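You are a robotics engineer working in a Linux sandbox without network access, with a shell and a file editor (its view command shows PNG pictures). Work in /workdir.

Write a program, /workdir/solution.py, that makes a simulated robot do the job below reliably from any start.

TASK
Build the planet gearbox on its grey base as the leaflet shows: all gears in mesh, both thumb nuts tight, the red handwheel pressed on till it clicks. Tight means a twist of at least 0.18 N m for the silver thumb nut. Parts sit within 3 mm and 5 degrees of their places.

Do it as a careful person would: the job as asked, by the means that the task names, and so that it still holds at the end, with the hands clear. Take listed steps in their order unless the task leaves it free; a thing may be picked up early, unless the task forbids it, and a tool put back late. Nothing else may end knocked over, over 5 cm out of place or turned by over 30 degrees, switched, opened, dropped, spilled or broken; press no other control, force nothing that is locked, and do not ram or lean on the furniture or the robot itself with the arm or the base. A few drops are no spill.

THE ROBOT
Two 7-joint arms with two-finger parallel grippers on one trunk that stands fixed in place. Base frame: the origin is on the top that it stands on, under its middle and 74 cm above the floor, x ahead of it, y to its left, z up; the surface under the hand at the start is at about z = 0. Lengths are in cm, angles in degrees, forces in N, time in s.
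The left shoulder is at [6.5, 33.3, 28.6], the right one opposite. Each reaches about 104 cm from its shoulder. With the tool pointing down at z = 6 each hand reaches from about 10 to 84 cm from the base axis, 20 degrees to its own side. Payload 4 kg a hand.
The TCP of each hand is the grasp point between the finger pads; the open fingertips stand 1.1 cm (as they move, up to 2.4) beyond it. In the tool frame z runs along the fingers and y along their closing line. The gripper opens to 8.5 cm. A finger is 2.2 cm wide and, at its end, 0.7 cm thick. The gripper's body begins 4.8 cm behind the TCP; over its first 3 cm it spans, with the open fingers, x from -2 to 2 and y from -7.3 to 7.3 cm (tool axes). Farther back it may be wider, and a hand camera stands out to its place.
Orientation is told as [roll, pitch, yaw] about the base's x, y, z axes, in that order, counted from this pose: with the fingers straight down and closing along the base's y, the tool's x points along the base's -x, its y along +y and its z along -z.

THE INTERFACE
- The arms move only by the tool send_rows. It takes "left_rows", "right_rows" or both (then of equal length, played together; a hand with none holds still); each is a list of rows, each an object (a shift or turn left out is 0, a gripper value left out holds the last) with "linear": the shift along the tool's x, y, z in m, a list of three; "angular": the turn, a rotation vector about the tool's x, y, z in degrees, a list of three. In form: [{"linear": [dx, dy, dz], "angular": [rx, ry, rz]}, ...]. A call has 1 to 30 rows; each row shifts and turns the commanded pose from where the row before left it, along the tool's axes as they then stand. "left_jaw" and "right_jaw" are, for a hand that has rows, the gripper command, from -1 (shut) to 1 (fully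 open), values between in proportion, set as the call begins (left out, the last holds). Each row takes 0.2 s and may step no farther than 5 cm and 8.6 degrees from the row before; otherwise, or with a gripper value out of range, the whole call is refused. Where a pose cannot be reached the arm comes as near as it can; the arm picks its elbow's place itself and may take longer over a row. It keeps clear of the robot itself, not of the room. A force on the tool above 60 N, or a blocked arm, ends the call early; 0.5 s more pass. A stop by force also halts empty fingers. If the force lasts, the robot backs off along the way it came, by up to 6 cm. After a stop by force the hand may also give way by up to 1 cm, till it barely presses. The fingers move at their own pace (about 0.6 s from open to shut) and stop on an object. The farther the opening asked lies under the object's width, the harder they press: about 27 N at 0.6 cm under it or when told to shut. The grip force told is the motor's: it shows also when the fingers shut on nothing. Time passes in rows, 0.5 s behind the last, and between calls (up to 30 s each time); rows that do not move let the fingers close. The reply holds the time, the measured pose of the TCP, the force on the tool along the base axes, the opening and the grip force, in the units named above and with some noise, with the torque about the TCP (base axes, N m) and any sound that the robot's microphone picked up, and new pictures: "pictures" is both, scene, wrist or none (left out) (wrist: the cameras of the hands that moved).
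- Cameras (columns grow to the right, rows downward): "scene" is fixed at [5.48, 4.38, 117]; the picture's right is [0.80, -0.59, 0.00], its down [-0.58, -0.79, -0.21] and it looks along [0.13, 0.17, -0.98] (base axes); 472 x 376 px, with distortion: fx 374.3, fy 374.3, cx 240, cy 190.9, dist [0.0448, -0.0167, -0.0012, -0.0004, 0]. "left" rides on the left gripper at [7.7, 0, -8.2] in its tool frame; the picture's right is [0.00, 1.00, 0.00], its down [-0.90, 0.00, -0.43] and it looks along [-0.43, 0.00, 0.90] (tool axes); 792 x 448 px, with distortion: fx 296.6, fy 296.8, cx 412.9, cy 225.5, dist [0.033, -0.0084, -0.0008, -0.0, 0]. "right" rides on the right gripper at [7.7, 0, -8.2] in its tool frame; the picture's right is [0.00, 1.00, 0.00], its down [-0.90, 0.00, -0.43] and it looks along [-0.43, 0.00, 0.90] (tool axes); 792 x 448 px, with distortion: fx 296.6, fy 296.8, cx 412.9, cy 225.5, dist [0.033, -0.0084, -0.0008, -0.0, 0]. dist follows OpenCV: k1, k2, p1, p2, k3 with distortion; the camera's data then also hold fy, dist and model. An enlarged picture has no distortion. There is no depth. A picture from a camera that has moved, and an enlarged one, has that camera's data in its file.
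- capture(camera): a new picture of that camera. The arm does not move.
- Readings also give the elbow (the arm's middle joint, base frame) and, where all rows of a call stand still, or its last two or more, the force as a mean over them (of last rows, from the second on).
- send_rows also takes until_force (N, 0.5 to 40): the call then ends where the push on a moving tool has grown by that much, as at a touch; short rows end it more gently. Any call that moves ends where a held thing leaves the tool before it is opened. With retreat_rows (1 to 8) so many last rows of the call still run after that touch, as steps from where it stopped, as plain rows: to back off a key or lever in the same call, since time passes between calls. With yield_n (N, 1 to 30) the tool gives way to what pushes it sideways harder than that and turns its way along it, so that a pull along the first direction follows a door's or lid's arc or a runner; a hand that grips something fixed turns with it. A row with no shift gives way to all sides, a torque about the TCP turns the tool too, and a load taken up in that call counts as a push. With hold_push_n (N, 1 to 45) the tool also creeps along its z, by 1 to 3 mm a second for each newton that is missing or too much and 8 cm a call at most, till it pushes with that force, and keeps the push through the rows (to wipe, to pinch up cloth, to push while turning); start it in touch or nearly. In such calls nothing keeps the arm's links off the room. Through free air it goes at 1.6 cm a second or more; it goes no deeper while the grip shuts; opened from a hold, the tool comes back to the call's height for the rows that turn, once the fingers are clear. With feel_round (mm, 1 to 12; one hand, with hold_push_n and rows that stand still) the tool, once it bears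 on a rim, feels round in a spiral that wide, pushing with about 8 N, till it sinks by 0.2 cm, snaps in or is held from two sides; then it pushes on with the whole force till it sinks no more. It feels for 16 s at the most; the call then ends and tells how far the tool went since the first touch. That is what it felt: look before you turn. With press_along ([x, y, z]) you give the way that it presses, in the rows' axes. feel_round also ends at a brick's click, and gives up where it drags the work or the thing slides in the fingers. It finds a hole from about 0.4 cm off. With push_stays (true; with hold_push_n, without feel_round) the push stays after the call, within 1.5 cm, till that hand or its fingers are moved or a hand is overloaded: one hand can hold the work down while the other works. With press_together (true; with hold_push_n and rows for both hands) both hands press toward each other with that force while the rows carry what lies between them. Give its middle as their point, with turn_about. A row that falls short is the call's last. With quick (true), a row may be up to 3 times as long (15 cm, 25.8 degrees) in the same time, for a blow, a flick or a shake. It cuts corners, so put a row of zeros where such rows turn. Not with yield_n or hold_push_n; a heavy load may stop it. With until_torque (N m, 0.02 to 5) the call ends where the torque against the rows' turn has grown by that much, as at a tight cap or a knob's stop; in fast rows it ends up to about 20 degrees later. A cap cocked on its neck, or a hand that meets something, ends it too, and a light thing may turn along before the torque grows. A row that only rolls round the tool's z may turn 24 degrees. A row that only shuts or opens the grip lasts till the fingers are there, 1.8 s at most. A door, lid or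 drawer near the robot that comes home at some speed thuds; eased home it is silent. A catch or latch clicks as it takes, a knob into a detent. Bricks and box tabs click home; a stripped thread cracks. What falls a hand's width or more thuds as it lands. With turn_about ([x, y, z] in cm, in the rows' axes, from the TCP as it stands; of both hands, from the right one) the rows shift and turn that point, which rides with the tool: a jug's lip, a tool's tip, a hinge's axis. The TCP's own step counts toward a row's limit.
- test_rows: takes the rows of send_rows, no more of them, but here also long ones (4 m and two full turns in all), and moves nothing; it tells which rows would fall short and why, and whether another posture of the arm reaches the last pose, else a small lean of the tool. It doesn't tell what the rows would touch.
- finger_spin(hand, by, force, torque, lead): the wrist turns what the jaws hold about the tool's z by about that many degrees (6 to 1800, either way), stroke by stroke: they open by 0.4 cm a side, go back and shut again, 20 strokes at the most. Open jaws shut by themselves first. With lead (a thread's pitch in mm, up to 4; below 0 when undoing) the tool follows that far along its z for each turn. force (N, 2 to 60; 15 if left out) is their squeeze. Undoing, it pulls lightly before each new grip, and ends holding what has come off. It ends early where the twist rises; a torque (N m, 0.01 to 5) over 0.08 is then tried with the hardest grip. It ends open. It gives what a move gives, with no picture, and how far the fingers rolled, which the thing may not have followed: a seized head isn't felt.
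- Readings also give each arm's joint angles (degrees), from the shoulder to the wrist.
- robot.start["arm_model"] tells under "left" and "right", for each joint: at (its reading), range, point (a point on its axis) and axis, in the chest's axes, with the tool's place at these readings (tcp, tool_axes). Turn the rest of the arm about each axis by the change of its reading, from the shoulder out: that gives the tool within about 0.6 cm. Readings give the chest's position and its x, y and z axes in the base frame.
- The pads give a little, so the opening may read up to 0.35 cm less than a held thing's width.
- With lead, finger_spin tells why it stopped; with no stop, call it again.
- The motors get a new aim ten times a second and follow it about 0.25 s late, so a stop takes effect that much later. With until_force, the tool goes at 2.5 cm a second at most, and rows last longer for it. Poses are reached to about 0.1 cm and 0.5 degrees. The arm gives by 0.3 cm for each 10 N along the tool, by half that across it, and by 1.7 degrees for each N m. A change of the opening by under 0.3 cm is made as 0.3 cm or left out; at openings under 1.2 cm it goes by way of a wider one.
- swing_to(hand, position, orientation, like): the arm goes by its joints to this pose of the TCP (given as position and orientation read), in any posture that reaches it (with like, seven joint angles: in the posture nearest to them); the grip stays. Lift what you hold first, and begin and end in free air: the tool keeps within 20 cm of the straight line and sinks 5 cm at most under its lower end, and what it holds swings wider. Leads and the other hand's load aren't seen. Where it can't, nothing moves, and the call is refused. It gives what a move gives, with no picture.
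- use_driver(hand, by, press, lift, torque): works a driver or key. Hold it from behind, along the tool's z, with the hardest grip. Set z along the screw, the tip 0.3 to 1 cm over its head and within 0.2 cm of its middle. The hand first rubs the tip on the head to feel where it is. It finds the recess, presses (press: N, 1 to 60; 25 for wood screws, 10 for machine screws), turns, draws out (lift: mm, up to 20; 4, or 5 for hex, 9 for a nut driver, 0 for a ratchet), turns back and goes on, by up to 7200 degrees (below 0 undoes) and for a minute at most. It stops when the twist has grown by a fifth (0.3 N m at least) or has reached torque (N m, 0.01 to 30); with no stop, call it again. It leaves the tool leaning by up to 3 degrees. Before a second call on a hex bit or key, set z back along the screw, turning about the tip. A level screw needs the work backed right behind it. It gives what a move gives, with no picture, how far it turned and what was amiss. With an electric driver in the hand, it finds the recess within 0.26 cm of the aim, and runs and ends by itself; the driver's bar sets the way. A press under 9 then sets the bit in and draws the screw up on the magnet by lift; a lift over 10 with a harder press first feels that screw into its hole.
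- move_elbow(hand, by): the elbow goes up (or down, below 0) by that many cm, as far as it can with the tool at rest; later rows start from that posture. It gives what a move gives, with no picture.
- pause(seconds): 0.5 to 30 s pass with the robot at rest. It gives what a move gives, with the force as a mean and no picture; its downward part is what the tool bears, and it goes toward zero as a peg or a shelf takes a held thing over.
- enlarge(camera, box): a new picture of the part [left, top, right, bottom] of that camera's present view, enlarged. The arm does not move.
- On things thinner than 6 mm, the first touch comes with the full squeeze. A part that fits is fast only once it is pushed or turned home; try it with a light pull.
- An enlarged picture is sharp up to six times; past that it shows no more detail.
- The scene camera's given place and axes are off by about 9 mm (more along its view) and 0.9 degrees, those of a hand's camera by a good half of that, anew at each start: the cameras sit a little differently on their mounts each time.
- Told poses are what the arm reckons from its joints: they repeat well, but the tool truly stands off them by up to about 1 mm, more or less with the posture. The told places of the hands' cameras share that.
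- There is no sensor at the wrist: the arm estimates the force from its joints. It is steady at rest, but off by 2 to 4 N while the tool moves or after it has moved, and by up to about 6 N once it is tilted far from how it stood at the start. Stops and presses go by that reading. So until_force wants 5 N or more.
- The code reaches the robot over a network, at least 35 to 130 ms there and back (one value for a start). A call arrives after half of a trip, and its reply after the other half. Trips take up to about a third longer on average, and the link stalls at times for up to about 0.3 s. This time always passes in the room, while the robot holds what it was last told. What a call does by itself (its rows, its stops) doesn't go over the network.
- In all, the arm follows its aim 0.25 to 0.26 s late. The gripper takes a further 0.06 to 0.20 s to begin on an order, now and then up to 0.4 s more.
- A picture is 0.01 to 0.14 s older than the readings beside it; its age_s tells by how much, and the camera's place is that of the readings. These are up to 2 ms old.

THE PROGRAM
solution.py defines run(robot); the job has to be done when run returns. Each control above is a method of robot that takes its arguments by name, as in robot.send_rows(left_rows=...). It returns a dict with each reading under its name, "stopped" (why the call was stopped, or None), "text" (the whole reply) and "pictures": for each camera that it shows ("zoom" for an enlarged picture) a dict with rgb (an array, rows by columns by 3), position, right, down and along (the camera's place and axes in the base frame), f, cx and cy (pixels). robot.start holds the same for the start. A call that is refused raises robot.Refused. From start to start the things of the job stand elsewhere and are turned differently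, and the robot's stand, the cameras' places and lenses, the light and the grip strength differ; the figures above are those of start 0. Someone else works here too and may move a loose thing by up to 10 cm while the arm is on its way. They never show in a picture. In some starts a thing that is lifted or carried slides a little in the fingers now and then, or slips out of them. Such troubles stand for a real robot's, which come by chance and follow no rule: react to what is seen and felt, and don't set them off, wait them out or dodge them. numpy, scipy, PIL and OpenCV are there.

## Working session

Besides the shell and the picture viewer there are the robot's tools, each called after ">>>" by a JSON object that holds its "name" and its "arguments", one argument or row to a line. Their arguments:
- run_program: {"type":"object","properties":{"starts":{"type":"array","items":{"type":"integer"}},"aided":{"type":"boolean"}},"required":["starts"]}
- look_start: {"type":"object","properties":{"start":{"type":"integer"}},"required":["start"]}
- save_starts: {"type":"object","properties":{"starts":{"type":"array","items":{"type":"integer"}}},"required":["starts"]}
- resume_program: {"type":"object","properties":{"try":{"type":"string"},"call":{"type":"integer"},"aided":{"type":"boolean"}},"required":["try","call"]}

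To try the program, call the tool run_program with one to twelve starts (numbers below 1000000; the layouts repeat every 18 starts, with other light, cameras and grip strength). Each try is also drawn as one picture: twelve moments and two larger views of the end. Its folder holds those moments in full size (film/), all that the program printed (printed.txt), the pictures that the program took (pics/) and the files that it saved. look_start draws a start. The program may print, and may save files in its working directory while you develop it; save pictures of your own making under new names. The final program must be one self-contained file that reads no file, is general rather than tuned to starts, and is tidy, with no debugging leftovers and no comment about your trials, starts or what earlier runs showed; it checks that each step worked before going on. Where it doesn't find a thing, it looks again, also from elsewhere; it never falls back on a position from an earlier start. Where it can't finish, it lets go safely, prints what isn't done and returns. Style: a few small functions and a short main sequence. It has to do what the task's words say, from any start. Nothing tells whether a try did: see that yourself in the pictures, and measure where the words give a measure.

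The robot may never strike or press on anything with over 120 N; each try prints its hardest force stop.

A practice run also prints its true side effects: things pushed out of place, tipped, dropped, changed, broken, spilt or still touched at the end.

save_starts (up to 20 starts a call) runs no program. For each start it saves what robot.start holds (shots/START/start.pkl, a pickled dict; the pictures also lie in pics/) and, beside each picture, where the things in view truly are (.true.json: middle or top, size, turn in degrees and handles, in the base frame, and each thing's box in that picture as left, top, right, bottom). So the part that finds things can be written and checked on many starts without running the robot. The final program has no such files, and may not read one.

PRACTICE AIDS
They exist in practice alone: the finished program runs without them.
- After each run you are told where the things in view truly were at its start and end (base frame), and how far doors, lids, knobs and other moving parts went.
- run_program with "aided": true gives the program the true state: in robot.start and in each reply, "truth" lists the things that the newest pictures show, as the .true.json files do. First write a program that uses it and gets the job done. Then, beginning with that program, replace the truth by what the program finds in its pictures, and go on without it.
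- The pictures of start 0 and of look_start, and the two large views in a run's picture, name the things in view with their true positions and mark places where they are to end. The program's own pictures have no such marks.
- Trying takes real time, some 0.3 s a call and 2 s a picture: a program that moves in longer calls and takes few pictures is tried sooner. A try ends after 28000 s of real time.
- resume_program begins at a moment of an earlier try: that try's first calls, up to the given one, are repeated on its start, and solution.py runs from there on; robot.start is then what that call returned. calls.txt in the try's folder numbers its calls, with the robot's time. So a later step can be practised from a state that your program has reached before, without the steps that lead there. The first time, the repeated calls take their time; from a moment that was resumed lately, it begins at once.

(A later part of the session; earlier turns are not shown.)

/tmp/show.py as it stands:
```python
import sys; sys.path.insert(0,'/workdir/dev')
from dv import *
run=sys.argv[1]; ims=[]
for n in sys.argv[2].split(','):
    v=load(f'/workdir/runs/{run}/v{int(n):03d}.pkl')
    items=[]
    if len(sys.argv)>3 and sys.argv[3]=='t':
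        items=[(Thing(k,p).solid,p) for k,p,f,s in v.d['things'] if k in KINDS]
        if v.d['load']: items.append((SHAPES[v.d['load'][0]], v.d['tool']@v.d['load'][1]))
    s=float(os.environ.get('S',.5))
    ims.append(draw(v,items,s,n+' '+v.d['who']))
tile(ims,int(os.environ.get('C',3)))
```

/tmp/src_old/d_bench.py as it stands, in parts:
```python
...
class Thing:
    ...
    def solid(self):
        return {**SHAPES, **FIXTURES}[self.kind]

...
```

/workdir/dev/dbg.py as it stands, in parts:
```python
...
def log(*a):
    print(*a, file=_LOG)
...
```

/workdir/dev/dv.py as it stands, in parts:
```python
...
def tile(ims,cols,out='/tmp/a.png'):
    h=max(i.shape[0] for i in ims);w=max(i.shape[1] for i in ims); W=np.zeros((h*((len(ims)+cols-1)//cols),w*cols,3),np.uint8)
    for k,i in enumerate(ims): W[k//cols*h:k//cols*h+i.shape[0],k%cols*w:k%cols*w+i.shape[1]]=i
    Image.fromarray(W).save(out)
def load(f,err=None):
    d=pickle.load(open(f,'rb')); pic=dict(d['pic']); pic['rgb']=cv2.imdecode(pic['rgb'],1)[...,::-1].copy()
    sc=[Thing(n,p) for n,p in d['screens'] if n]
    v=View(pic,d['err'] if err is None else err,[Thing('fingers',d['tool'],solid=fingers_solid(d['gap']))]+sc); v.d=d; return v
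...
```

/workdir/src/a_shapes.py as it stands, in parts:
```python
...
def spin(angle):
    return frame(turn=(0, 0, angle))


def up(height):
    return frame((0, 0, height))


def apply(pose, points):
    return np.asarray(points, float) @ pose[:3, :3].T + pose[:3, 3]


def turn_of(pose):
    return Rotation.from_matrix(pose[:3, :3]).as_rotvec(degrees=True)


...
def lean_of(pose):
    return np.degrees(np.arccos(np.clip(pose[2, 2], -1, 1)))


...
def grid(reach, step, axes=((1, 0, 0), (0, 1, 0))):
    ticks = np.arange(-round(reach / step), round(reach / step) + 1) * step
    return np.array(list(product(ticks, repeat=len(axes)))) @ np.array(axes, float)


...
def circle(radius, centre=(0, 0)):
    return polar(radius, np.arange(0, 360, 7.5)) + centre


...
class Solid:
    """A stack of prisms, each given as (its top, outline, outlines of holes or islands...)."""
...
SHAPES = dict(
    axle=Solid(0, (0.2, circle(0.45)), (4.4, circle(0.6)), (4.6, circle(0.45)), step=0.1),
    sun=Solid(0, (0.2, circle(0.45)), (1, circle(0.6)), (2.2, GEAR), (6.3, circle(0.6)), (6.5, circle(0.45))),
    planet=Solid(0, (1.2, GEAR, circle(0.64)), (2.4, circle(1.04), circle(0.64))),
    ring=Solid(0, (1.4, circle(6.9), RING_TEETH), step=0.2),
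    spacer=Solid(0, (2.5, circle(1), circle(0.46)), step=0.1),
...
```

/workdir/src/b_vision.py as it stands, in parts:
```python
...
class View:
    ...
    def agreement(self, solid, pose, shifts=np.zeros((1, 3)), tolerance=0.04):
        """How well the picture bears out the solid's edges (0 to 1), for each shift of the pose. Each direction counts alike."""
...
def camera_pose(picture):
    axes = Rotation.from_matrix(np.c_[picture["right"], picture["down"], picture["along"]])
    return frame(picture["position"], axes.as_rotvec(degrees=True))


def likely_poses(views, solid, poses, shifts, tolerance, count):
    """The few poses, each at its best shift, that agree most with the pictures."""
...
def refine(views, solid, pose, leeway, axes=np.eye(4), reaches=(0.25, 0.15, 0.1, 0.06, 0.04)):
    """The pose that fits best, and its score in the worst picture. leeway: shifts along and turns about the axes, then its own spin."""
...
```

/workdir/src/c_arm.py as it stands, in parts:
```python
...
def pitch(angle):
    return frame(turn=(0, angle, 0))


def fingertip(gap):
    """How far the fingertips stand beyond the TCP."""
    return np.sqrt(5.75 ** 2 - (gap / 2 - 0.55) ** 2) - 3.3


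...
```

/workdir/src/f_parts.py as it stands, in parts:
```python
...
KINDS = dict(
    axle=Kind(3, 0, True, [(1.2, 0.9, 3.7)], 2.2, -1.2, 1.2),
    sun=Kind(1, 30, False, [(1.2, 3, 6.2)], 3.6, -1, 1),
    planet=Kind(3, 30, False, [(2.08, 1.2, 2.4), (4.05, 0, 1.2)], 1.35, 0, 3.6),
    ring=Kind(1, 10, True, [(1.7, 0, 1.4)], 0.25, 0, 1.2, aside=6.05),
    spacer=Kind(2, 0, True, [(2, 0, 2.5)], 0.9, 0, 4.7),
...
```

```bash
cd /workdir && cat > /tmp/t20.py <<'E'
import re,glob,collections,numpy as np
np.set_printoptions(suppress=True,precision=2,linewidth=170)
R=collections.defaultdict(list)
for d in sorted(glob.glob('runs/02[123]*')):
    first=True; v=None
    for l in open(d+'/log.txt'):
        if l.startswith('PLAN'): first=True
        if 'check_load' in l: v=l.split()[1]
        if l.startswith('LOAD'):
            a=[np.array(x.split(),float) for x in re.findall(r'\[([^]]*)\]',l)]
            R[l.split()[1],first].append((*a[1],*a[2],float(l.split()[-1])))
            if not first and (abs(a[1]).max()>0.12 or abs(a[2]).max()>2): print(d[5:],v,l.split()[1],a[1],a[2],l.split()[-1])
            first=False
for k in sorted(R):
    a=np.array(R[k]); print(k,len(a),'med',np.median(a,0)[[0,1,2,6]],'sd',a.std(0)[[0,1,2,6]])
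E
python3 /tmp/t20.py
```

```text
021_start1 v078 planet [-0.   -0.12 -0.21] [ 0.    0.   -0.35] 0.86
021_start1 v093 planet [-0.    0.08 -0.15] [ 0.    0.   -1.17] 0.93
021_start3 v064 axle [ 0.   -0.16  0.15] [ 0.  0. -0.] 0.93
021_start3 v079 planet [-0.   -0.13 -0.14] [ 0.   -0.   -5.95] 0.6
021_start3 v100 planet [-0.    0.13 -0.12] [ 0.   -0.    0.91] 0.64
021_start3 v130 plate [0.19 0.1  0.  ] [-0.16 -0.07 -0.03] 0.93
021_start3 v150 nut [-0.    0.03  0.13] [ 0. -0. -0.] 0.91
022_start0 v103 axle [0.   0.14 0.22] [0. 0. 0.] 0.96
022_start0 v107 axle [0.   0.04 0.15] [-0. -0.  0.] 0.94
022_start12 v092 planet [0.   0.02 0.16] [-0.   -0.   -0.66] 0.55
022_start12 v107 planet [-0.   -0.16 -0.02] [-0.    0.   -0.46] 0.88
022_start12 v122 spacer [-0.   -0.04 -0.26] [-0. -0. -0.] 0.84
022_start12 v148 nut [-0.    0.16 -0.24] [-0. -0. -0.] 0.85
022_start12 v154 wheel [-0.    0.09 -0.17] [-0. -0. -0.] 0.82
022_start5 v102 axle [-0.    0.07 -0.15] [0. 0. 0.] 0.57
022_start5 v119 planet [-0.    0.13  0.04] [-0.   -0.    1.82] 0.86
022_start5 v130 planet [-0.    0.14 -0.21] [-0.    0.   -2.26] 0.87
022_start5 v157 spacer [-0.    0.09 -0.31] [-0. -0.  0.] 0.84
022_start7 v064 axle [ 0.   -0.03  0.15] [-0.  0.  0.] 0.91
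022_start7 v106 axle [ 0.   -0.13  0.05] [-0. -0.  0.] 0.88
022_start7 v114 axle [-0.   -0.08  0.21] [0. 0. 0.] 0.86
022_start7 v125 planet [ 0.   -0.22  0.15] [ 0.   -0.   -0.14] 0.91
022_start7 v132 planet [-0.   -0.1  -0.17] [-0.    0.   -2.26] 0.84
022_start8 v099 axle [0.   0.06 0.13] [0. 0. 0.] 0.93
023_start0 v117 axle [0.   0.05 0.15] [-0. -0. -0.] 0.93
023_start0 v122 axle [0.   0.05 0.15] [-0. -0. -0.] 0.95
023_start0 v135 sun [0.   0.2  0.23] [ 0.   -0.    2.32] 0.84
023_start0 v140 planet [-0.    0.07 -0.15] [ 0.    0.   -0.09] 0.86
023_start0 v165 ring [ 0.06 -0.01  0.31] [1.6  0.19 0.58] 0.52
023_start1 v073 planet [-0.   -0.18 -0.05] [-0.    0.    0.18] 0.88
023_start14 v072 axle [-0.    0.05 -0.2 ] [-0.  0. -0.] 0.89
023_start14 v077 sun [-0.    0.1  -0.13] [ 0.   -0.    0.39] 0.4
023_start14 v081 sun [-0.    0.21 -0.13] [-0.    0.    5.43] 0.76
023_start14 v085 sun [ 0.   -0.09  0.21] [-0.   -0.    0.51] 0.87
023_start14 v091 planet [-0.   -0.01 -0.23] [-0.   -0.    0.62] 0.87
023_start14 v098 planet [-0.    0.13 -0.08] [0.   0.   0.14] 0.96
023_start14 v125 spacer [-0.    0.15 -0.02] [ 0. -0. -0.] 0.97
023_start14 v152 wheel [ 0.   -0.03  0.21] [0. 0. 0.] 0.96
023_start5 v084 axle [-0.    0.18 -0.1 ] [-0.  0.  0.] 0.93
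023_start5 v115 sun [-0.    0.15 -0.08] [0.   0.   0.55] 0.82
023_start5 v121 planet [ 0.   -0.05  0.21] [-0. -0.  1.] 0.95
023_start5 v135 planet [-0.    0.18 -0.22] [-0.    0.    0.17] 0.96
023_start5 v144 ring [ 0.18 -0.05 -0.02] [ 0.23 -0.1   0.02] 0.88
023_start5 v154 spacer [-0.    0.08 -0.17] [ 0. -0. -0.] 0.85
023_start5 v167 bush [-0.    0.13 -0.16] [-0. -0. -0.] 0.95
023_start5 v172 nut [ 0.   -0.01  0.21] [ 0. -0. -0.] 0.86
023_start5 v199 wheel [-0.    0.22 -0.11] [-0.  0.  0.] 0.91
023_start7 v088 axle [-0.    0.1  -0.15] [-0.  0.  0.] 0.97
023_start7 v103 planet [ 0.   -0.16  0.14] [ 0.   0.  -0.3] 0.91
023_start7 v110 planet [-0.   -0.04 -0.23] [ 0.    0.   -1.21] 0.84
023_start7 v146 bush [0.   0.14 0.12] [-0.  0.  0.] 0.98
023_start7 v151 nut [ 0.   -0.23  0.2 ] [ 0. -0.  0.] 0.87
023_start8 v160 axle [0.   0.26 0.16] [-0.  0.  0.] 0.97
023_start8 v175 planet [-0.    0.14 -0.19] [ 0.   -0.   -0.87] 0.96
023_start8 v190 planet [-0.    0.01 -0.2 ] [-0.   -0.    0.78] 0.85
023_start8 v205 spacer [-0.   -0.13  0.04] [-0.  0.  0.] 0.96
023_start8 v210 spacer [0.   0.21 0.16] [-0.  0.  0.] 0.96
023_start8 v228 nut [-0.    0.14  0.05] [-0. -0.  0.] 0.98
023_start8 v240 wheel [0.   0.14 0.05] [ 0.  0. -0.] 0.95
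('axle', False) 49 med [0.   0.01 0.03 0.91] sd [0.   0.08 0.09 0.1 ]
('axle', True) 51 med [ 0.   -0.06  0.    0.87] sd [0.   0.08 0.06 0.06]
('bush', False) 11 med [ 0.   -0.02 -0.03  0.97] sd [0.   0.08 0.07 0.03]
('bush', True) 12 med [ 0.    0.01 -0.01  0.97] sd [0.   0.08 0.05 0.24]
('nut', False) 18 med [0.   0.   0.08 0.92] sd [0.   0.08 0.1  0.03]
('nut', True) 18 med [ 0.   -0.06 -0.06  0.89] sd [0.   0.09 0.08 0.05]
('planet', False) 32 med [ 0.    0.   -0.07  0.88] sd [0.   0.11 0.12 0.11]
('planet', True) 34 med [ 0.   -0.01  0.01  0.9 ] sd [0.   0.09 0.06 0.04]
('plate', False) 9 med [ 0.01  0.   -0.01  0.92] sd [0.06 0.05 0.02 0.01]
('plate', True) 9 med [0.01 0.04 0.01 0.93] sd [0.02 0.08 0.04 0.02]
('ring', False) 9 med [ 0.06 -0.01 -0.02  0.85] sd [0.06 0.05 0.1  0.11]
('ring', True) 10 med [ 0.01 -0.02  0.03  0.85] sd [0.07 0.11 0.05 0.13]
('spacer', False) 18 med [ 0.    0.04 -0.03  0.95] sd [0.   0.08 0.11 0.16]
('spacer', True) 18 med [0.   0.   0.   0.96] sd [0.   0.07 0.06 0.01]
('sun', False) 18 med [ 0.    0.03 -0.01  0.84] sd [0.   0.09 0.1  0.18]
('sun', True) 18 med [ 0.   -0.07 -0.02  0.85] sd [0.   0.09 0.05 0.11]
('wheel', False) 8 med [0.   0.04 0.04 0.94] sd [0.   0.09 0.12 0.04]
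('wheel', True) 8 med [ 0.   -0.1  -0.01  0.95] sd [0.   0.08 0.04 0.01]
```

```bash
cd /workdir && cat > /tmp/t21.py <<'E'
import sys; sys.path.insert(0,'/workdir/dev')
from dv import *
ims=[]
for arg in sys.argv[1:]:
    run,a,b=arg.split(':')
    vs=[load(f'/workdir/runs/{run}/v{int(n):03d}.pkl') for n in (a,b)]
    for v in vs:
        m=inv(v.d['tool'])@v.told; print(run,m[:3,3],turn_of(m),v.focus,v.centre,v.d['gap'])
    v,w=vs
    s=v.focus/w.focus
    M=np.array([[s,0,v.centre[0]-s*w.centre[0]],[0,s,v.centre[1]-s*w.centre[1]]])
    ww=cv2.warpAffine(w.rgb,M,v.rgb.shape[1::-1])
    mix=np.dstack([v.rgb[...,1],ww[...,1],ww[...,1]])
    for im in (v.rgb,ww,mix): ims.append(cv2.resize(np.clip(im*1.5,0,255).astype(np.uint8),None,fx=.6,fy=.6,interpolation=cv2.INTER_AREA))
tile(ims,3)
E
python3 /tmp/t21.py 023_start7:150:151 023_start8:159:160 023_start5:153:154 023_start5:134:135
```

```text
023_start7 [ 7.62  0.16 -8.13] [-19.96 -19.93  88.42] 1025.8 [443.3  18.8] 2.63
023_start7 [ 7.87 -0.04 -8.15] [-19.95 -20.05  88.37] 1041.5 [426.7   8.8] 2.63
023_start8 [ 7.62 -0.1  -8.15] [-19.93 -19.93  88.47] 870.8 [359.7  71.8] 1.2
023_start8 [ 7.73  0.12 -8.1 ] [-20.12 -19.97  88.43] 870.8 [369.7  68.9] 1.2
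023_start5 [ 7.81  0.05 -8.17] [-19.97 -19.9   88.44] 1092.6 [375.6  -5.5] 1.96
023_start5 [ 7.62  0.13 -8.12] [-19.97 -20.03  88.38] 1084.6 [368.4  -9.4] 1.96
023_start5 [ 7.84 -0.03 -8.19] [-19.97 -19.97  88.45] 842.9 [379.  111.8] 2.07
023_start5 [ 7.68  0.13 -8.12] [-20.05 -20.04  88.4 ] 848.1 [381.7 112.6] 2.07
```

View /tmp/a.png

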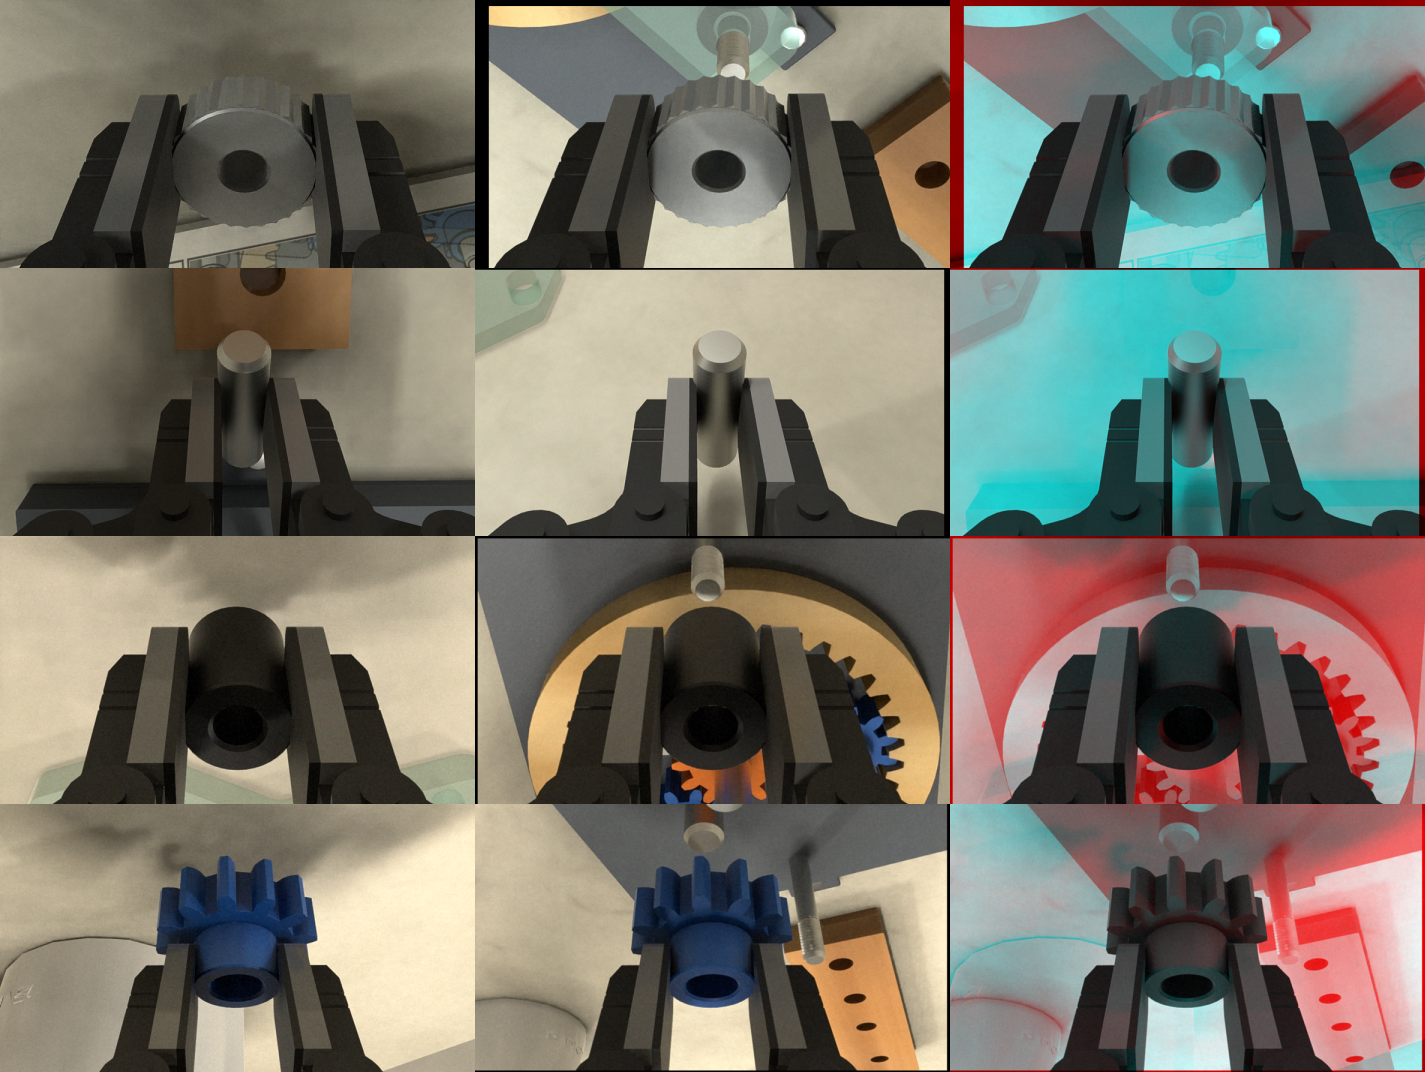

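```bash
cd /workdir && cat > /tmp/t22.py <<'E'
import sys; sys.path.insert(0,'/workdir/dev')
from dv import *
np.set_printoptions(precision=3)
for run in sys.argv[1:]:
    ds=[pickle.load(open(f,'rb')) for f in sorted(glob.glob(f'/workdir/runs/{run}/v*.pkl'))]
    for hand in ('left','right'):
        T=np.array([d['tool'] for d in ds if d['hand']==hand]); C=np.array([camera_pose(d['pic']) for d in ds if d['hand']==hand])
        if len(T)<8: continue
        y=(C[:,:3,3]-T[:,:3,3]).ravel()
        A=np.concatenate([np.c_[t[:3,:3],np.eye(3)] for t in T])
        x,*_=np.linalg.lstsq(A,y,rcond=None); r=(y-A@x).reshape(-1,3)
        rot=np.array([turn_of(inv(t)@c@inv(inv(T[0])@C[0])) for t,c in zip(T,C)])
        print(run,hand,len(T),'mount',x[:3],'base off',x[3:],'res sd',r.std(0),'max',abs(r).max(0),'rot sd',rot.std(0))
d=ds[-1]; print({k:v for k,v in d['pic'].items() if k!='rgb'})
E
python3 /tmp/t22.py 023_start0 023_start5 023_start7 023_start8 023_start1 023_start14
```

```text
023_start0 left 125 mount [ 7.693 -0.008 -8.143] base off [-0.028  0.076  0.001] res sd [0.015 0.017 0.014] max [0.039 0.037 0.045] rot sd [0.038 0.034 0.033]
023_start0 right 82 mount [ 7.688 -0.002 -8.165] base off [-0.023  0.122 -0.024] res sd [0.015 0.018 0.017] max [0.036 0.036 0.041] rot sd [0.033 0.04  0.029]
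023_start5 left 70 mount [ 7.688  0.01  -8.153] base off [ 0.079 -0.049 -0.008] res sd [0.019 0.013 0.013] max [0.044 0.031 0.035] rot sd [0.042 0.047 0.029]
023_start5 right 130 mount [ 7.692  0.003 -8.132] base off [ 0.114 -0.078  0.007] res sd [0.014 0.016 0.014] max [0.041 0.038 0.035] rot sd [0.046 0.047 0.031]
023_start7 left 98 mount [ 7.692  0.001 -8.133] base off [0.057 0.103 0.005] res sd [0.013 0.016 0.018] max [0.044 0.043 0.05 ] rot sd [0.064 0.053 0.032]
023_start7 right 66 mount [ 7.69   0.    -8.145] base off [ 0.088  0.154 -0.008] res sd [0.015 0.015 0.014] max [0.03  0.041 0.039] rot sd [0.038 0.054 0.033]
023_start8 left 150 mount [ 7.687 -0.001 -8.16 ] base off [ 0.065  0.062 -0.019] res sd [0.017 0.015 0.016] max [0.056 0.049 0.047] rot sd [0.061 0.058 0.031]
023_start8 right 91 mount [ 7.694  0.001 -8.146] base off [ 0.103  0.089 -0.005] res sd [0.015 0.017 0.015] max [0.037 0.042 0.039] rot sd [0.074 0.077 0.03 ]
023_start1 left 117 mount [ 7.69   0.    -8.128] base off [0.027 0.096 0.015] res sd [0.016 0.014 0.015] max [0.05  0.037 0.036] rot sd [0.085 0.086 0.03 ]
023_start1 right 18 mount [ 7.694 -0.005 -8.14 ] base off [0.059 0.139 0.002] res sd [0.013 0.016 0.016] max [0.028 0.036 0.029] rot sd [0.078 0.067 0.024]
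023_start14 left 97 mount [ 7.687  0.004 -8.143] base off [-0.064  0.084 -0.002] res sd [0.014 0.016 0.015] max [0.044 0.037 0.039] rot sd [0.053 0.051 0.03 ]
023_start14 right 56 mount [ 7.687 -0.001 -8.15 ] base off [-0.096  0.142 -0.014] res sd [0.02  0.015 0.013] max [0.04  0.039 0.034] rot sd [0.058 0.052 0.031]
{'position': array([38.65,  8.77, 21.63]), 'right': array([ 0.807, -0.59 ,  0.005]), 'down': array([-0.534, -0.727,  0.43 ]), 'along': array([-0.25 , -0.35 , -0.903]), 'f': 904.7, 'cx': 400.1, 'cy': 190.0, 'age_s': 0.036}
```

```bash
cd /workdir && export OMP_NUM_THREADS=1 OPENBLAS_NUM_THREADS=1 && cat > /tmp/t23.py <<'E'
import sys; sys.path.insert(0,'/workdir/dev')
from dv import *
for run in sys.argv[1:]:
    prev=None
    for f in sorted(glob.glob(f'/workdir/runs/{run}/v*.pkl')):
        d=pickle.load(open(f,'rb'))
        if d['who']!='check_load':
            prev=None; continue
        v=load(f); kind,pose=d['load']; solid=SHAPES[kind]; tool=d['tool']; large=solid.size>5; toothed=bool(KINDS[kind].period)
        if prev is None: mount=inv(tool)@v.pose
        else: v.pose=tool@mount; pose=prev
        held=tool@pose; pinch=tool@up(fingertip(d['gap'])-0.6)
        s0=v.agreement(solid,held)[0]
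        p,s=refine([v],solid,held,(0.1*large,0.1,0.1,large/2,large,0,3*toothed),tool)
        if prev is not None:
            ch=(inv(tool)@p-pose)[:3,3]
            if abs(ch).max()>0.04 or s<sp-0.12 or norm(turn_of(inv(held)@p))>2.5:
                guesses=[pinch@pitch(t)@spin(u)@inv(pinch)@held for t in range(-36,37,4) for u in range(-15*toothed,15*toothed+1,3)]
                guesses=likely_poses([v],solid,guesses,grid(1.2,.06,tool[:3,[1,2]].T),.08,5)
                q,b=max((refine([v],solid,g,(.15,.1,.3,large/2,3,0,3*toothed),tool) for g in [p]+guesses),key=lambda f:f[1])
                print(run[2:].replace('start',''),f[-7:-4],kind,f'{sp:.2f} {s0:.2f} {s:.2f}',ch,turn_of(inv(held)@p).round(1),'|',(inv(tool)@q-pose)[:3,3],turn_of(inv(tool)@q@inv(pose)).round(1),f'{b:.2f}',f"gap {d['gap']-gp:.2f}")
        prev,sp,gp=inv(tool)@p,s,d['gap']
E
(python3 /tmp/t23.py 021_start1 021_start3 022_start0 022_start12 022_start14 022_start5 022_start7 > /tmp/o1.txt &  python3 /tmp/t23.py 022_start8 023_start0 023_start5 023_start7 023_start8 023_start1 023_start14 > /tmp/o2.txt; wait); cat /tmp/o1.txt /tmp/o2.txt | sed 's/  */ /g' | head -50
```

```text
1_3 079 planet 0.90 0.67 0.66 [-0. 0.02 0.01] [-0. 0. 2.7] | [-0.04 0. 0.05] [ 0. 0.3 12.7] 0.86 gap -0.03
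1_3 100 planet 0.88 0.64 0.63 [-0. 0.02 -0.05] [-0. 0. -1.9] | [-0.07 0.02 0.04] [ 0.2 1.4 17.5] 0.86 gap -0.03
1_3 150 nut 0.84 0.89 0.87 [-0. 0.02 0.05] [-0. -0. -0.] | [-0.26 0.06 0.31] [-0. -0.1 -0. ] 0.95 gap 0.00
2_12 092 planet 0.88 0.55 0.56 [0. 0.03 0.03] [-0. -0. -1.2] | [-0.06 0.01 0.11] [0. 0.3 8.2] 0.88 gap -0.02
2_12 127 spacer 0.96 0.39 0.96 [-0. 0.01 -0.38] [-0. -0. -0.] | [-0.04 0.02 -0.28] [-0. 0.6 0. ] 0.96 gap 0.00
2_5 102 axle 0.87 0.90 0.89 [ 0. -0.04 0. ] [-0. 0. 0.] | [ 0.07 -0.02 -0.13] [ 0. -0.5 0. ] 0.91 gap 0.00
2_5 152 spacer 0.95 0.90 0.93 [ 0. -0.05 -0.07] [-0. 0. -0.] | [-0.15 0.01 0.19] [-0. 1.2 0. ] 0.93 gap 0.00
2_8 108 axle 0.80 0.88 0.88 [-0. -0.05 0.01] [ 0. -0. -0.] | [ 0.08 -0.02 -0.13] [-0. -0.4 0. ] 0.88 gap 0.00
3_0 147 planet 0.96 0.60 0.67 [ 0. -0. 0.09] [-0. 0. -2.7] | [-0.07 -0.01 0.13] [ 1.7 -0.7 8.4] 0.97 gap -0.05
3_0 165 ring 0.88 0.44 0.49 [0.16 0.09 0.14] [1.5 0.3 1. ] | [-0.04 -0.02 0.46] [-0.6 -1.9 -0. ] 0.58 gap 0.05
3_0 175 spacer 0.92 0.92 0.94 [ 0. -0.03 0.05] [-0. -0. 0.] | [-0.13 0.02 0.24] [-0. -0.7 -0. ] 0.97 gap 0.00
3_0 194 nut 0.89 0.92 0.92 [-0. 0.03 0.04] [0. 0. 0.] | [-0.18 0.04 0.25] [-0. 0.5 0. ] 0.97 gap 0.00
3_5 079 axle 0.82 0.90 0.92 [-0. -0.02 -0.04] [-0. 0. 0.] | [ 0.01 -0.02 -0.1 ] [-0. -1.5 0. ] 0.91 gap 0.00
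3_5 111 sun 0.60 0.61 0.62 [-0. 0.01 0.04] [-0. 0. 0.1] | [-0.06 0.03 0.01] [ 0.3 -1. -0.7] 0.64 gap 0.00
3_5 121 planet 0.90 0.90 0.91 [-0. 0.06 0.05] [-0. -0. 1.9] | [-0.09 0.04 0.17] [-0. 0.4 -1.1] 0.91 gap 0.00
3_5 149 spacer 0.95 0.93 0.92 [-0. -0.05 -0.1 ] [ 0. 0. -0.] | [-0.17 0.01 0.21] [0. 1.4 0. ] 0.96 gap 0.00
3_5 187 nut 0.92 0.88 0.86 [-0. 0.05 -0.01] [ 0. -0. 0.] | [-0.21 0.02 0.27] [-0. 2.2 0. ] 0.96 gap 0.00
3_7 146 bush 0.98 0.98 0.97 [ 0. -0.05 -0.06] [0. 0. 0.] | [-0.16 -0.01 0.14] [-0. -1.6 -0. ] 0.98 gap 0.00
3_7 151 nut 0.73 0.78 0.87 [-0. 0.02 0.11] [0. 0. 0.] | [-0.29 -0.02 0.43] [-0. -0.4 0. ] 0.97 gap 0.00
3_7 157 nut 0.85 0.88 0.87 [-0. -0.04 0.01] [-0. -0. 0.] | [-0.22 -0.02 0.25] [-0. -0.2 0. ] 0.95 gap 0.00
3_8 234 nut 0.89 0.94 0.92 [-0. 0.03 0.04] [ 0. -0. -0.] | [-0.19 0.03 0.25] [ 0. -0.2 -0. ] 0.96 gap 0.00
3_1 128 nut 0.88 0.90 0.91 [-0. 0.04 0.03] [-0. -0. 0.] | [-0.24 0.04 0.28] [-0. -0.5 -0. ] 0.95 gap 0.00
3_14 091 planet 0.87 0.88 0.88 [-0. 0.05 -0.01] [-0. 0. 1.5] | [-0.07 0.03 0.1 ] [-0. 0.1 -1. ] 0.88 gap 0.00
3_14 146 nut 0.87 0.91 0.90 [-0. 0.05 0.05] [-0. 0. 0.] | [-0.22 0.04 0.3 ] [-0. -0.2 -0. ] 0.96 gap 0.00
```

```bash
cd /workdir && export OMP_NUM_THREADS=1 OPENBLAS_NUM_THREADS=1 && cat > /tmp/t24.py <<'E'
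import sys; sys.path.insert(0,'/workdir/dev')
from dv import *
import collections
if not os.path.exists('/tmp/firsts.pkl'):
    out=[]
    for run in sorted(glob.glob('/workdir/runs/02[23]*')):
        fs=sorted(glob.glob(run+'/v*.pkl')); ds=[pickle.load(open(f,'rb')) for f in fs]; off={}
        for hand in ('left','right'):
            T=np.array([d['tool'] for d in ds if d['hand']==hand]); C=np.array([camera_pose(d['pic']) for d in ds if d['hand']==hand])
            off[hand]=np.linalg.lstsq(np.concatenate([np.c_[t[:3,:3],np.eye(3)] for t in T]),(C[:,:3,3]-T[:,:3,3]).ravel(),rcond=None)[0][3:]
        for f,d,p in zip(fs[1:],ds[1:],ds):
            if d['who']=='check_load' and p['who']=='look_at': out.append((f,d['load'][0],off[d['hand']]))
    pickle.dump(out,open('/tmp/firsts.pkl','wb'))
def bias(kind,solid):
    R=[]
    for f,k,off in pickle.load(open('/tmp/firsts.pkl','rb')):
        if k!=kind: continue
        v=load(f); tool=v.d['tool']; held=tool@v.d['load'][1]; large=solid.size>5; toothed=bool(KINDS[kind].period)
        if lean_of(held)>3: continue
        p,s=refine([v],solid,held,(0.1*large,0.1,0.1,large/2,large,0,3*toothed),tool)
        q,b=refine([v],solid,p,(.15,.1,.3,large/2,3,0,3*toothed),tool)
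        q,b=refine([v],solid,q,(.15,.1,.3,large/2,3,0,3*toothed),tool)
        c=solid.middle
        R.append((*(tool[:3,:3].T@(apply(p,c)-apply(held,c))),s,*(tool[:3,:3].T@(apply(q,c)-apply(held,c))),b))
    R=np.array(R); print(kind,len(R),'med',np.median(R,0),'sd',R.std(0))
if __name__=='__main__':
    for kind in sys.argv[1:]: bias(kind,SHAPES[kind])
E
python3 /tmp/t24.py nut; (python3 /tmp/t24.py axle sun spacer plate & python3 /tmp/t24.py planet ring bush wheel; wait)
```

```text
nut 15 med [-0.   -0.05 -0.06  0.89 -0.22 -0.03  0.26  0.94] sd [0.   0.08 0.06 0.05 0.05 0.09 0.08 0.02]
planet 27 med [-0.   -0.01  0.01  0.9  -0.07 -0.02  0.1   0.9 ] sd [0.   0.09 0.06 0.04 0.04 0.1  0.05 0.04]
ring 8 med [ 0.01 -0.02  0.02  0.86  0.01 -0.02  0.02  0.86] sd [0.05 0.12 0.04 0.02 0.05 0.12 0.04 0.02]
bush 10 med [-0.    0.02 -0.01  0.97 -0.1   0.01  0.12  0.97] sd [0.   0.08 0.05 0.26 0.15 0.09 0.15 0.26]
wheel 7 med [-0.   -0.1  -0.    0.95 -0.08 -0.09  0.09  0.96] sd [0.   0.09 0.03 0.01 0.05 0.09 0.08 0.01]
axle 38 med [ 0.   -0.06  0.    0.87  0.08 -0.06 -0.12  0.87] sd [0.   0.07 0.06 0.05 0.07 0.07 0.1  0.05]
sun 9 med [-0.   -0.03 -0.02  0.86 -0.06 -0.07  0.08  0.85] sd [0.   0.09 0.03 0.01 0.04 0.1  0.06 0.02]
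spacer 16 med [-0.   -0.   -0.    0.96 -0.18  0.    0.2   0.97] sd [0.   0.07 0.06 0.01 0.03 0.07 0.04 0.01]
plate 8 med [0.01 0.05 0.02 0.93 0.01 0.05 0.02 0.93] sd [0.02 0.07 0.04 0.02 0.02 0.07 0.04 0.02]
```

```bash
cd /workdir && export OMP_NUM_THREADS=1 OPENBLAS_NUM_THREADS=1 && cat > /tmp/t25.py <<'E'
import sys; sys.path.insert(0,'/tmp')
from t24 import *
if sys.argv[1]=='a':
  for r,h in ((1.35,.43),(1.34,.43),(1.35,.45),(1.33,.45)):
    print(r,h,end=' '); bias('nut',Solid(0, (0.6, circle(0.9), circle(h)), (1.7, circle(r), circle(h)), step=0.1))
  for r in (2.15,):
    print(r,end=' '); bias('wheel',Solid(0, (1, circle(1.05), circle(0.62)), (2.15, circle(r)), (2.38, circle(1.93)), (2.4, circle(1))))
else:
  for r,h in ((.98,.46),(.98,.45),(.97,.46)):
    print(r,h,end=' '); bias('spacer',Solid(0, (2.5, circle(r), circle(h)), step=0.1))
  for r in (1.285,):
    print(r,end=' '); bias('bush',Solid(0, (0.9, circle(0.88), circle(0.63)), (1.7, circle(r), circle(0.63)), step=0.1))
  for r in (.47,.49):
    print(r,end=' '); bias('axle',Solid(0, (0.2, circle(r)), (4.4, circle(0.6)), (4.6, circle(r)), step=0.1))
E
(python3 /tmp/t25.py a >/tmp/o1.txt & python3 /tmp/t25.py b > /tmp/o2.txt; wait); cat /tmp/o1.txt /tmp/o2.txt
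```

```text
1.35 0.43 nut 15 med [-0.   -0.04 -0.05  0.94 -0.1  -0.03  0.08  0.94] sd [0.   0.08 0.05 0.03 0.05 0.09 0.07 0.02]
1.34 0.43 nut 15 med [ 0.   -0.03 -0.04  0.94 -0.06 -0.03  0.02  0.94] sd [0.   0.08 0.05 0.02 0.04 0.08 0.07 0.02]
1.35 0.45 nut 15 med [-0.   -0.03 -0.06  0.94 -0.1  -0.03  0.08  0.94] sd [0.   0.08 0.05 0.02 0.05 0.09 0.07 0.02]
1.33 0.45 nut 15 med [ 0.   -0.03 -0.04  0.94  0.02 -0.05 -0.09  0.94] sd [0.   0.09 0.05 0.02 0.06 0.09 0.07 0.02]
2.15 wheel 7 med [ 0.   -0.09 -0.    0.96 -0.07 -0.09  0.08  0.96] sd [0.   0.09 0.03 0.01 0.05 0.09 0.08 0.  ]
0.98 0.46 spacer 16 med [-0.   -0.   -0.03  0.97 -0.08  0.    0.06  0.97] sd [0.   0.07 0.05 0.01 0.03 0.07 0.03 0.01]
0.98 0.45 spacer 16 med [-0.   -0.   -0.03  0.97 -0.08  0.    0.06  0.97] sd [0.   0.07 0.05 0.01 0.03 0.07 0.03 0.01]
0.97 0.46 spacer 16 med [-0.    0.   -0.04  0.98 -0.03 -0.   -0.    0.98] sd [0.   0.07 0.05 0.01 0.03 0.07 0.03 0.01]
1.285 bush 10 med [ 0.    0.02 -0.02  0.97 -0.05  0.02  0.05  0.96] sd [0.   0.09 0.06 0.26 0.15 0.08 0.15 0.26]
0.47 axle 38 med [-0.   -0.06  0.01  0.87 -0.   -0.06  0.01  0.87] sd [0.   0.06 0.06 0.05 0.05 0.06 0.07 0.05]
0.49 axle 38 med [-0.   -0.06  0.01  0.87 -0.14 -0.06  0.18  0.87] sd [0.   0.07 0.06 0.06 0.07 0.07 0.09 0.05]
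```

```bash
cd /workdir && cat > /tmp/t26.py <<'E'
import sys; sys.path.insert(0,'/workdir/dev')
from dv import *
run='023_start5'
print([ (n,pickle.load(open(f'/workdir/runs/{run}/v{n:03d}.pkl','rb'))['who']) for n in range(104,113)])
E
python3 /tmp/t26.py; S=.6 C=3 python3 /tmp/show.py 023_start5 86,87,89,92,109,110 t; awk '/^===== 3/,/^===== 4/' runs/023_start5/log.txt | grep -e REFUSED -B1 -A2 | sed 's/  */ /g' | cut -c1-200 | head -12
```

```text
[(104, 'look_over'), (105, 'look_over'), (106, 'look_over'), (107, 'look_over'), (108, 'look_at'), (109, 'look_at'), (110, 'check_load'), (111, 'check_load'), (112, 'look_at')]
 #487 949.5 r swing0 [-0.67, 17.35, 25.03] [0.2, 0.0, -13.0] F [0.3, -0.3, 0.3] g 2.83 0.1 j [97, 29, 0, 78, 0, 73, 70] 
REFUSED swing_to was refused: it found no way there; nothing moved
 #488 957.5 r send_30 [-16.5, 13.3, 22.55] [-0.4, 0.0, 18.0] F [0.65, 0.85, -1.04] g 2.83 0.1 j [92, 38, -43, 77, 26, 74, 62] 
 #489 960.1 r swing0 [-8.96, 21.88, 22.45] [0.1, 0.2, 20.6] F [-1.0, -1.0, -1.9] g 2.83 0.0 j [105, 39, 0, 66, 0, 75, 96] 
REFUSED swing_to was refused: it found no way there; nothing moved
 #490 965.4 r send_23 [-13.79, 12.08, 22.4] [0.2, 0.4, -91.7] F [-0.94, 0.23, -0.79] g 2.83 0.2 j [93, 33, -34, 83, 20, 70, -42] 
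REFUSED swing_to was refused: it found no way there; nothing moved
 #491 969.8 r send_19 [-14.05, 21.83, 22.47] [4.8, 4.3, -47.6] F [0.29, 0.29, 0.36] g 2.83 0.0 j [92, 43, -41, 69, 32, 73, 1] 
REFUSED swing_to was refused: it found no way there; nothing moved
 #492 972.4 r send_9 [-14.4, 18.33, 22.56] [4.8, 4.7, -50.2] F [-0.82, 2.17, -0.24] g 2.83 0.1 j [91, 38, -41, 77, 30, 70, -5] 
REFUSED swing_to was refused: it found no way there; nothing moved
 #493 978.6 r send_28 [-9.81, 32.59, 22.42] [-0.1, 19.8, -139.9] F [-0.47, 1.12, -0.18] g 2.83 0.0 j [101, 54, -32, 47, 46, 83, -86] 
```

View /tmp/a.png

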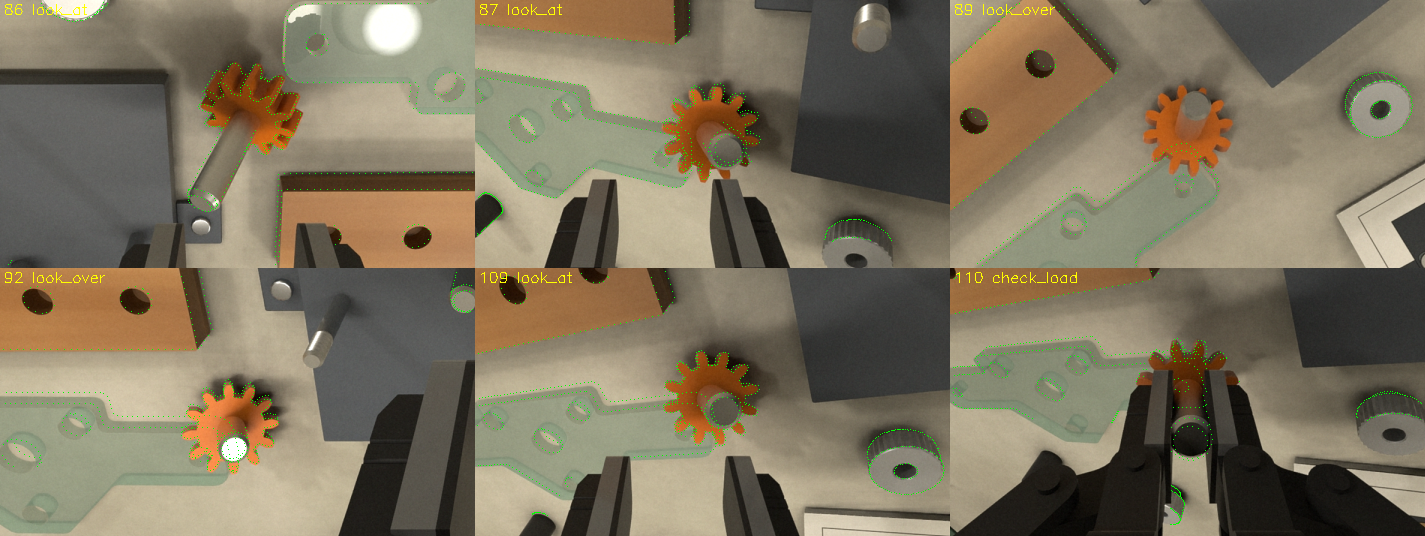

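```bash
cd /workdir && awk '/^===== 1 /,/^===== 3/' runs/023_start7/log.txt | grep -v -e swing0 -e '#' | sed 's/  */ /g' | cut -c1-150 | head -60
```

```text
===== 1 axle cpu 153 wall 524
 look v065 left look_at [28.02 -4.09 0.61] 7.7539457296018846
 look v066 left look_at [28.02 -4.09 0.61] 7.7539457296018846
 stances axle 0.0 axle 86 0.66
MEASURE axle [27.85 -4.36 0.34] 86.4 0.66 moved [-0.17 -0.27 -0.26] 1
DETOUR right 3 9
DETOUR right 3 9
 look v067 right look_at [ 65.45 -14.99 2.3 ] 7.7539457296018846
MEASURE axle [ 65.47 -14.96 2.31] 0.0 0.94 moved [0.03 0.03 0.01] 0
PLAN axle right [10.65 54.62 69.92 14.57 53.57 94.75] 12 2.8 51 True
 look v068 right check_load [ 65.51 -14.99 4.26] 6.7539457296018846
LOAD axle [ 0.56 -0.04 4.81] change [ 0. -0.06 0.02] [-0. 0. 0.] 0.89
 look v069 right check_load [32.57 15.72 5.82] 6.7539457296018846
LOAD axle [ 0.56 -0.1 4.72] change [-0. -0.06 -0.08] [-0. 0. 0.] 0.49
SLID change [0.28 0. 0.1 ] [-0. 1.85 0. ] 0.86
 off [-0.04 0.01 1.42] [-0.16 0.03 0.18]
 height [-0.05 -0.06 0.78] [-0.06 0.02 -0.32]
 height [-0.04 -0.08 -0.17] [ 0.14 0.01 -0.32]
 look v070 right seen_at [32.57 15.79 2.68] 7.7539457296018846
SEAT axle [-0.06 -0.1 -0.09] [-0.1 0.11 -0. ] 0.99
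SAVE 1 call 301
===== 2 axle cpu 165 wall 582
 look v071 right look_at [27.85 -4.36 0.34] 7.7539457296018846
 look v072 right look_at [27.85 -4.36 0.34] 7.7539457296018846
 stances axle 0.49 axle 90 0.83
MEASURE axle [28.02 -4.07 0.66] 90.0 0.83 moved [0.17 0.29 0.32] 1
DRAW axle [27.87 -3.79 1.26] [-0.5 0.87 0. ] 25.2
TROUBLE no axle is to be found where it can be gripped
 look v073 right look_over [26.29 -3.42 -0.01] 28
 look v074 right look_over [29.93 1.67 1.5 ] 8.942432162002355
 stances axle 0.24 axle 77 0.34
SEEN axle [32.32 1.39 2.3 ] 0 0.24
 look v075 right look_over [34.43 -3.38 1.5 ] 8.942432162002355
 stances axle 0.2 axle 75 0.26
SEEN axle [34.09 -5.35 2.3 ] 0 0.2
 look v076 right look_over [21. -0.62 1.5 ] 8.942432162002355
 stances axle 0.5 axle 73 0.79
SEEN axle [20.99 -0.65 1.55] 73 0.79
 look v077 right look_at [20.99 -0.65 1.55] 7.7539457296018846
 look v078 right look_at [20.99 -0.65 1.55] 7.7539457296018846
 stances axle 0.21 axle 74 0.74
MEASURE axle [20.57 -0.73 0.39] 74.1 0.74 moved [-0.42 -0.08 -1.16] 1
PLAN axle right [ 60.96 35.2 124.1 16.05 21.65 -106.73] 6 2.8 36 False
 look v079 right check_load [20.54 -0.71 2.32] 6.7539457296018846
LOAD axle [-2.73 0.19 2.77] change [-0. 0.17 -0. ] [-0. -0. -0.] 0.65
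SLID change [-0.12 0.16 -0.86] [ 0. -15.32 -0. ] 0.87
ASIDE axle [13.12 6.57 0.61] 90 [ 80.14 38.08 115.31 -4.98 21.65 24.6 ]
 look v080 right check_load [14.26 8.59 2.58] 6.7539457296018846
LOAD axle [-2.85 0.1 1.88] change [-0. -0.07 -0.03] [ 0. -0. -0.] 0.5
SLID change [ 0.19 -0.22 0.03] [-0. 0.03 0. ] 0.95
 look v081 right look_at [14.27 8.56 0.61] 7.7539457296018846
 look v082 right look_at [14.27 8.56 0.61] 7.7539457296018846
 stances axle 0.12 axle 90 0.84
MEASURE axle [14.28 8.59 0.59] 90.0 0.84 moved [ 0.01 0.03 -0.02] 1
PLAN axle right [73.42 57.75 75.17 6.88 76.53 10.09] 30 2.8 95 False
 look v083 right check_load [14.3 8.62 2.63] 6.7539457296018846
LOAD axle [-2.06 -0. 3.75] change [-0. -0.05 -0.07] [ 0. -0. -0.] 0.95
ASIDE axle [ 13.15 -13.43 0.61] 90 [ 64.94 43.56 116.18 3.5 50.37 2.41]
 look v084 right check_load [ 14.29 -11.47 2.59] 6.7539457296018846
LOAD axle [-2.06 0.02 3.72] change [ 0. 0.02 -0.03] [ 0. -0. -0.] 0.97
```

```bash
cd /workdir && S=.6 C=3 python3 /tmp/show.py 023_start7 65,66,69,71,72,76,77,78,79 t;  awk '/^===== 2 /,/^===== 3/' runs/023_start7/log.txt | grep -A8 DRAW | sed 's/ j \[[^]]*\]//; s/  */ /g' | cut -c1-170
```

```text
DRAW axle [27.87 -3.79 1.26] [-0.5 0.87 0. ] 25.2
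 #309 643.5 r send_4 {'right_jaw': -1.0} [27.87, -4.34, 12.7] [-0.2, -0.1, -139.9] F [0.12, 0.13, 0.3] g 0.0 20.8 
 #310 645.8 r swing0 [27.84, -3.79, 7.97] [-0.2, -0.1, -120.0] F [0.1, 0.1, 0.6] g 0.0 20.5 
 #311 647.2 r send_4 [27.94, -3.8, 5.71] [0.3, 0.0, -120.1] F [0.53, -0.05, -0.57] g 0.0 21.1 
 #312 651.6 r send_19 {'until_force': 5} [27.9, -3.8, 3.34] [-0.2, 0.0, -120.1] F [0.4, -0.02, 0.43] g 0.0 21.0 
 #313 655.4 r send_16 {'hold_push_n': 5} [25.91, -0.44, 2.4] [0.0, 0.0, -120.1] F [2.06, -4.37, 5.12] g 0.0 20.7 
 #314 657.6 r send_8 [25.84, -0.37, 6.2] [-0.2, 0.0, -120.1] F [0.84, -0.8, 0.52] g 0.0 21.1 
TROUBLE no axle is to be found where it can be gripped
 #315 660.2 r send_7 {'until_force': 20} [25.83, -0.36, 10.2] [-0.2, 0.1, -120.1] F [-0.64, -0.45, -0.96] g 0.0 20.9 
```

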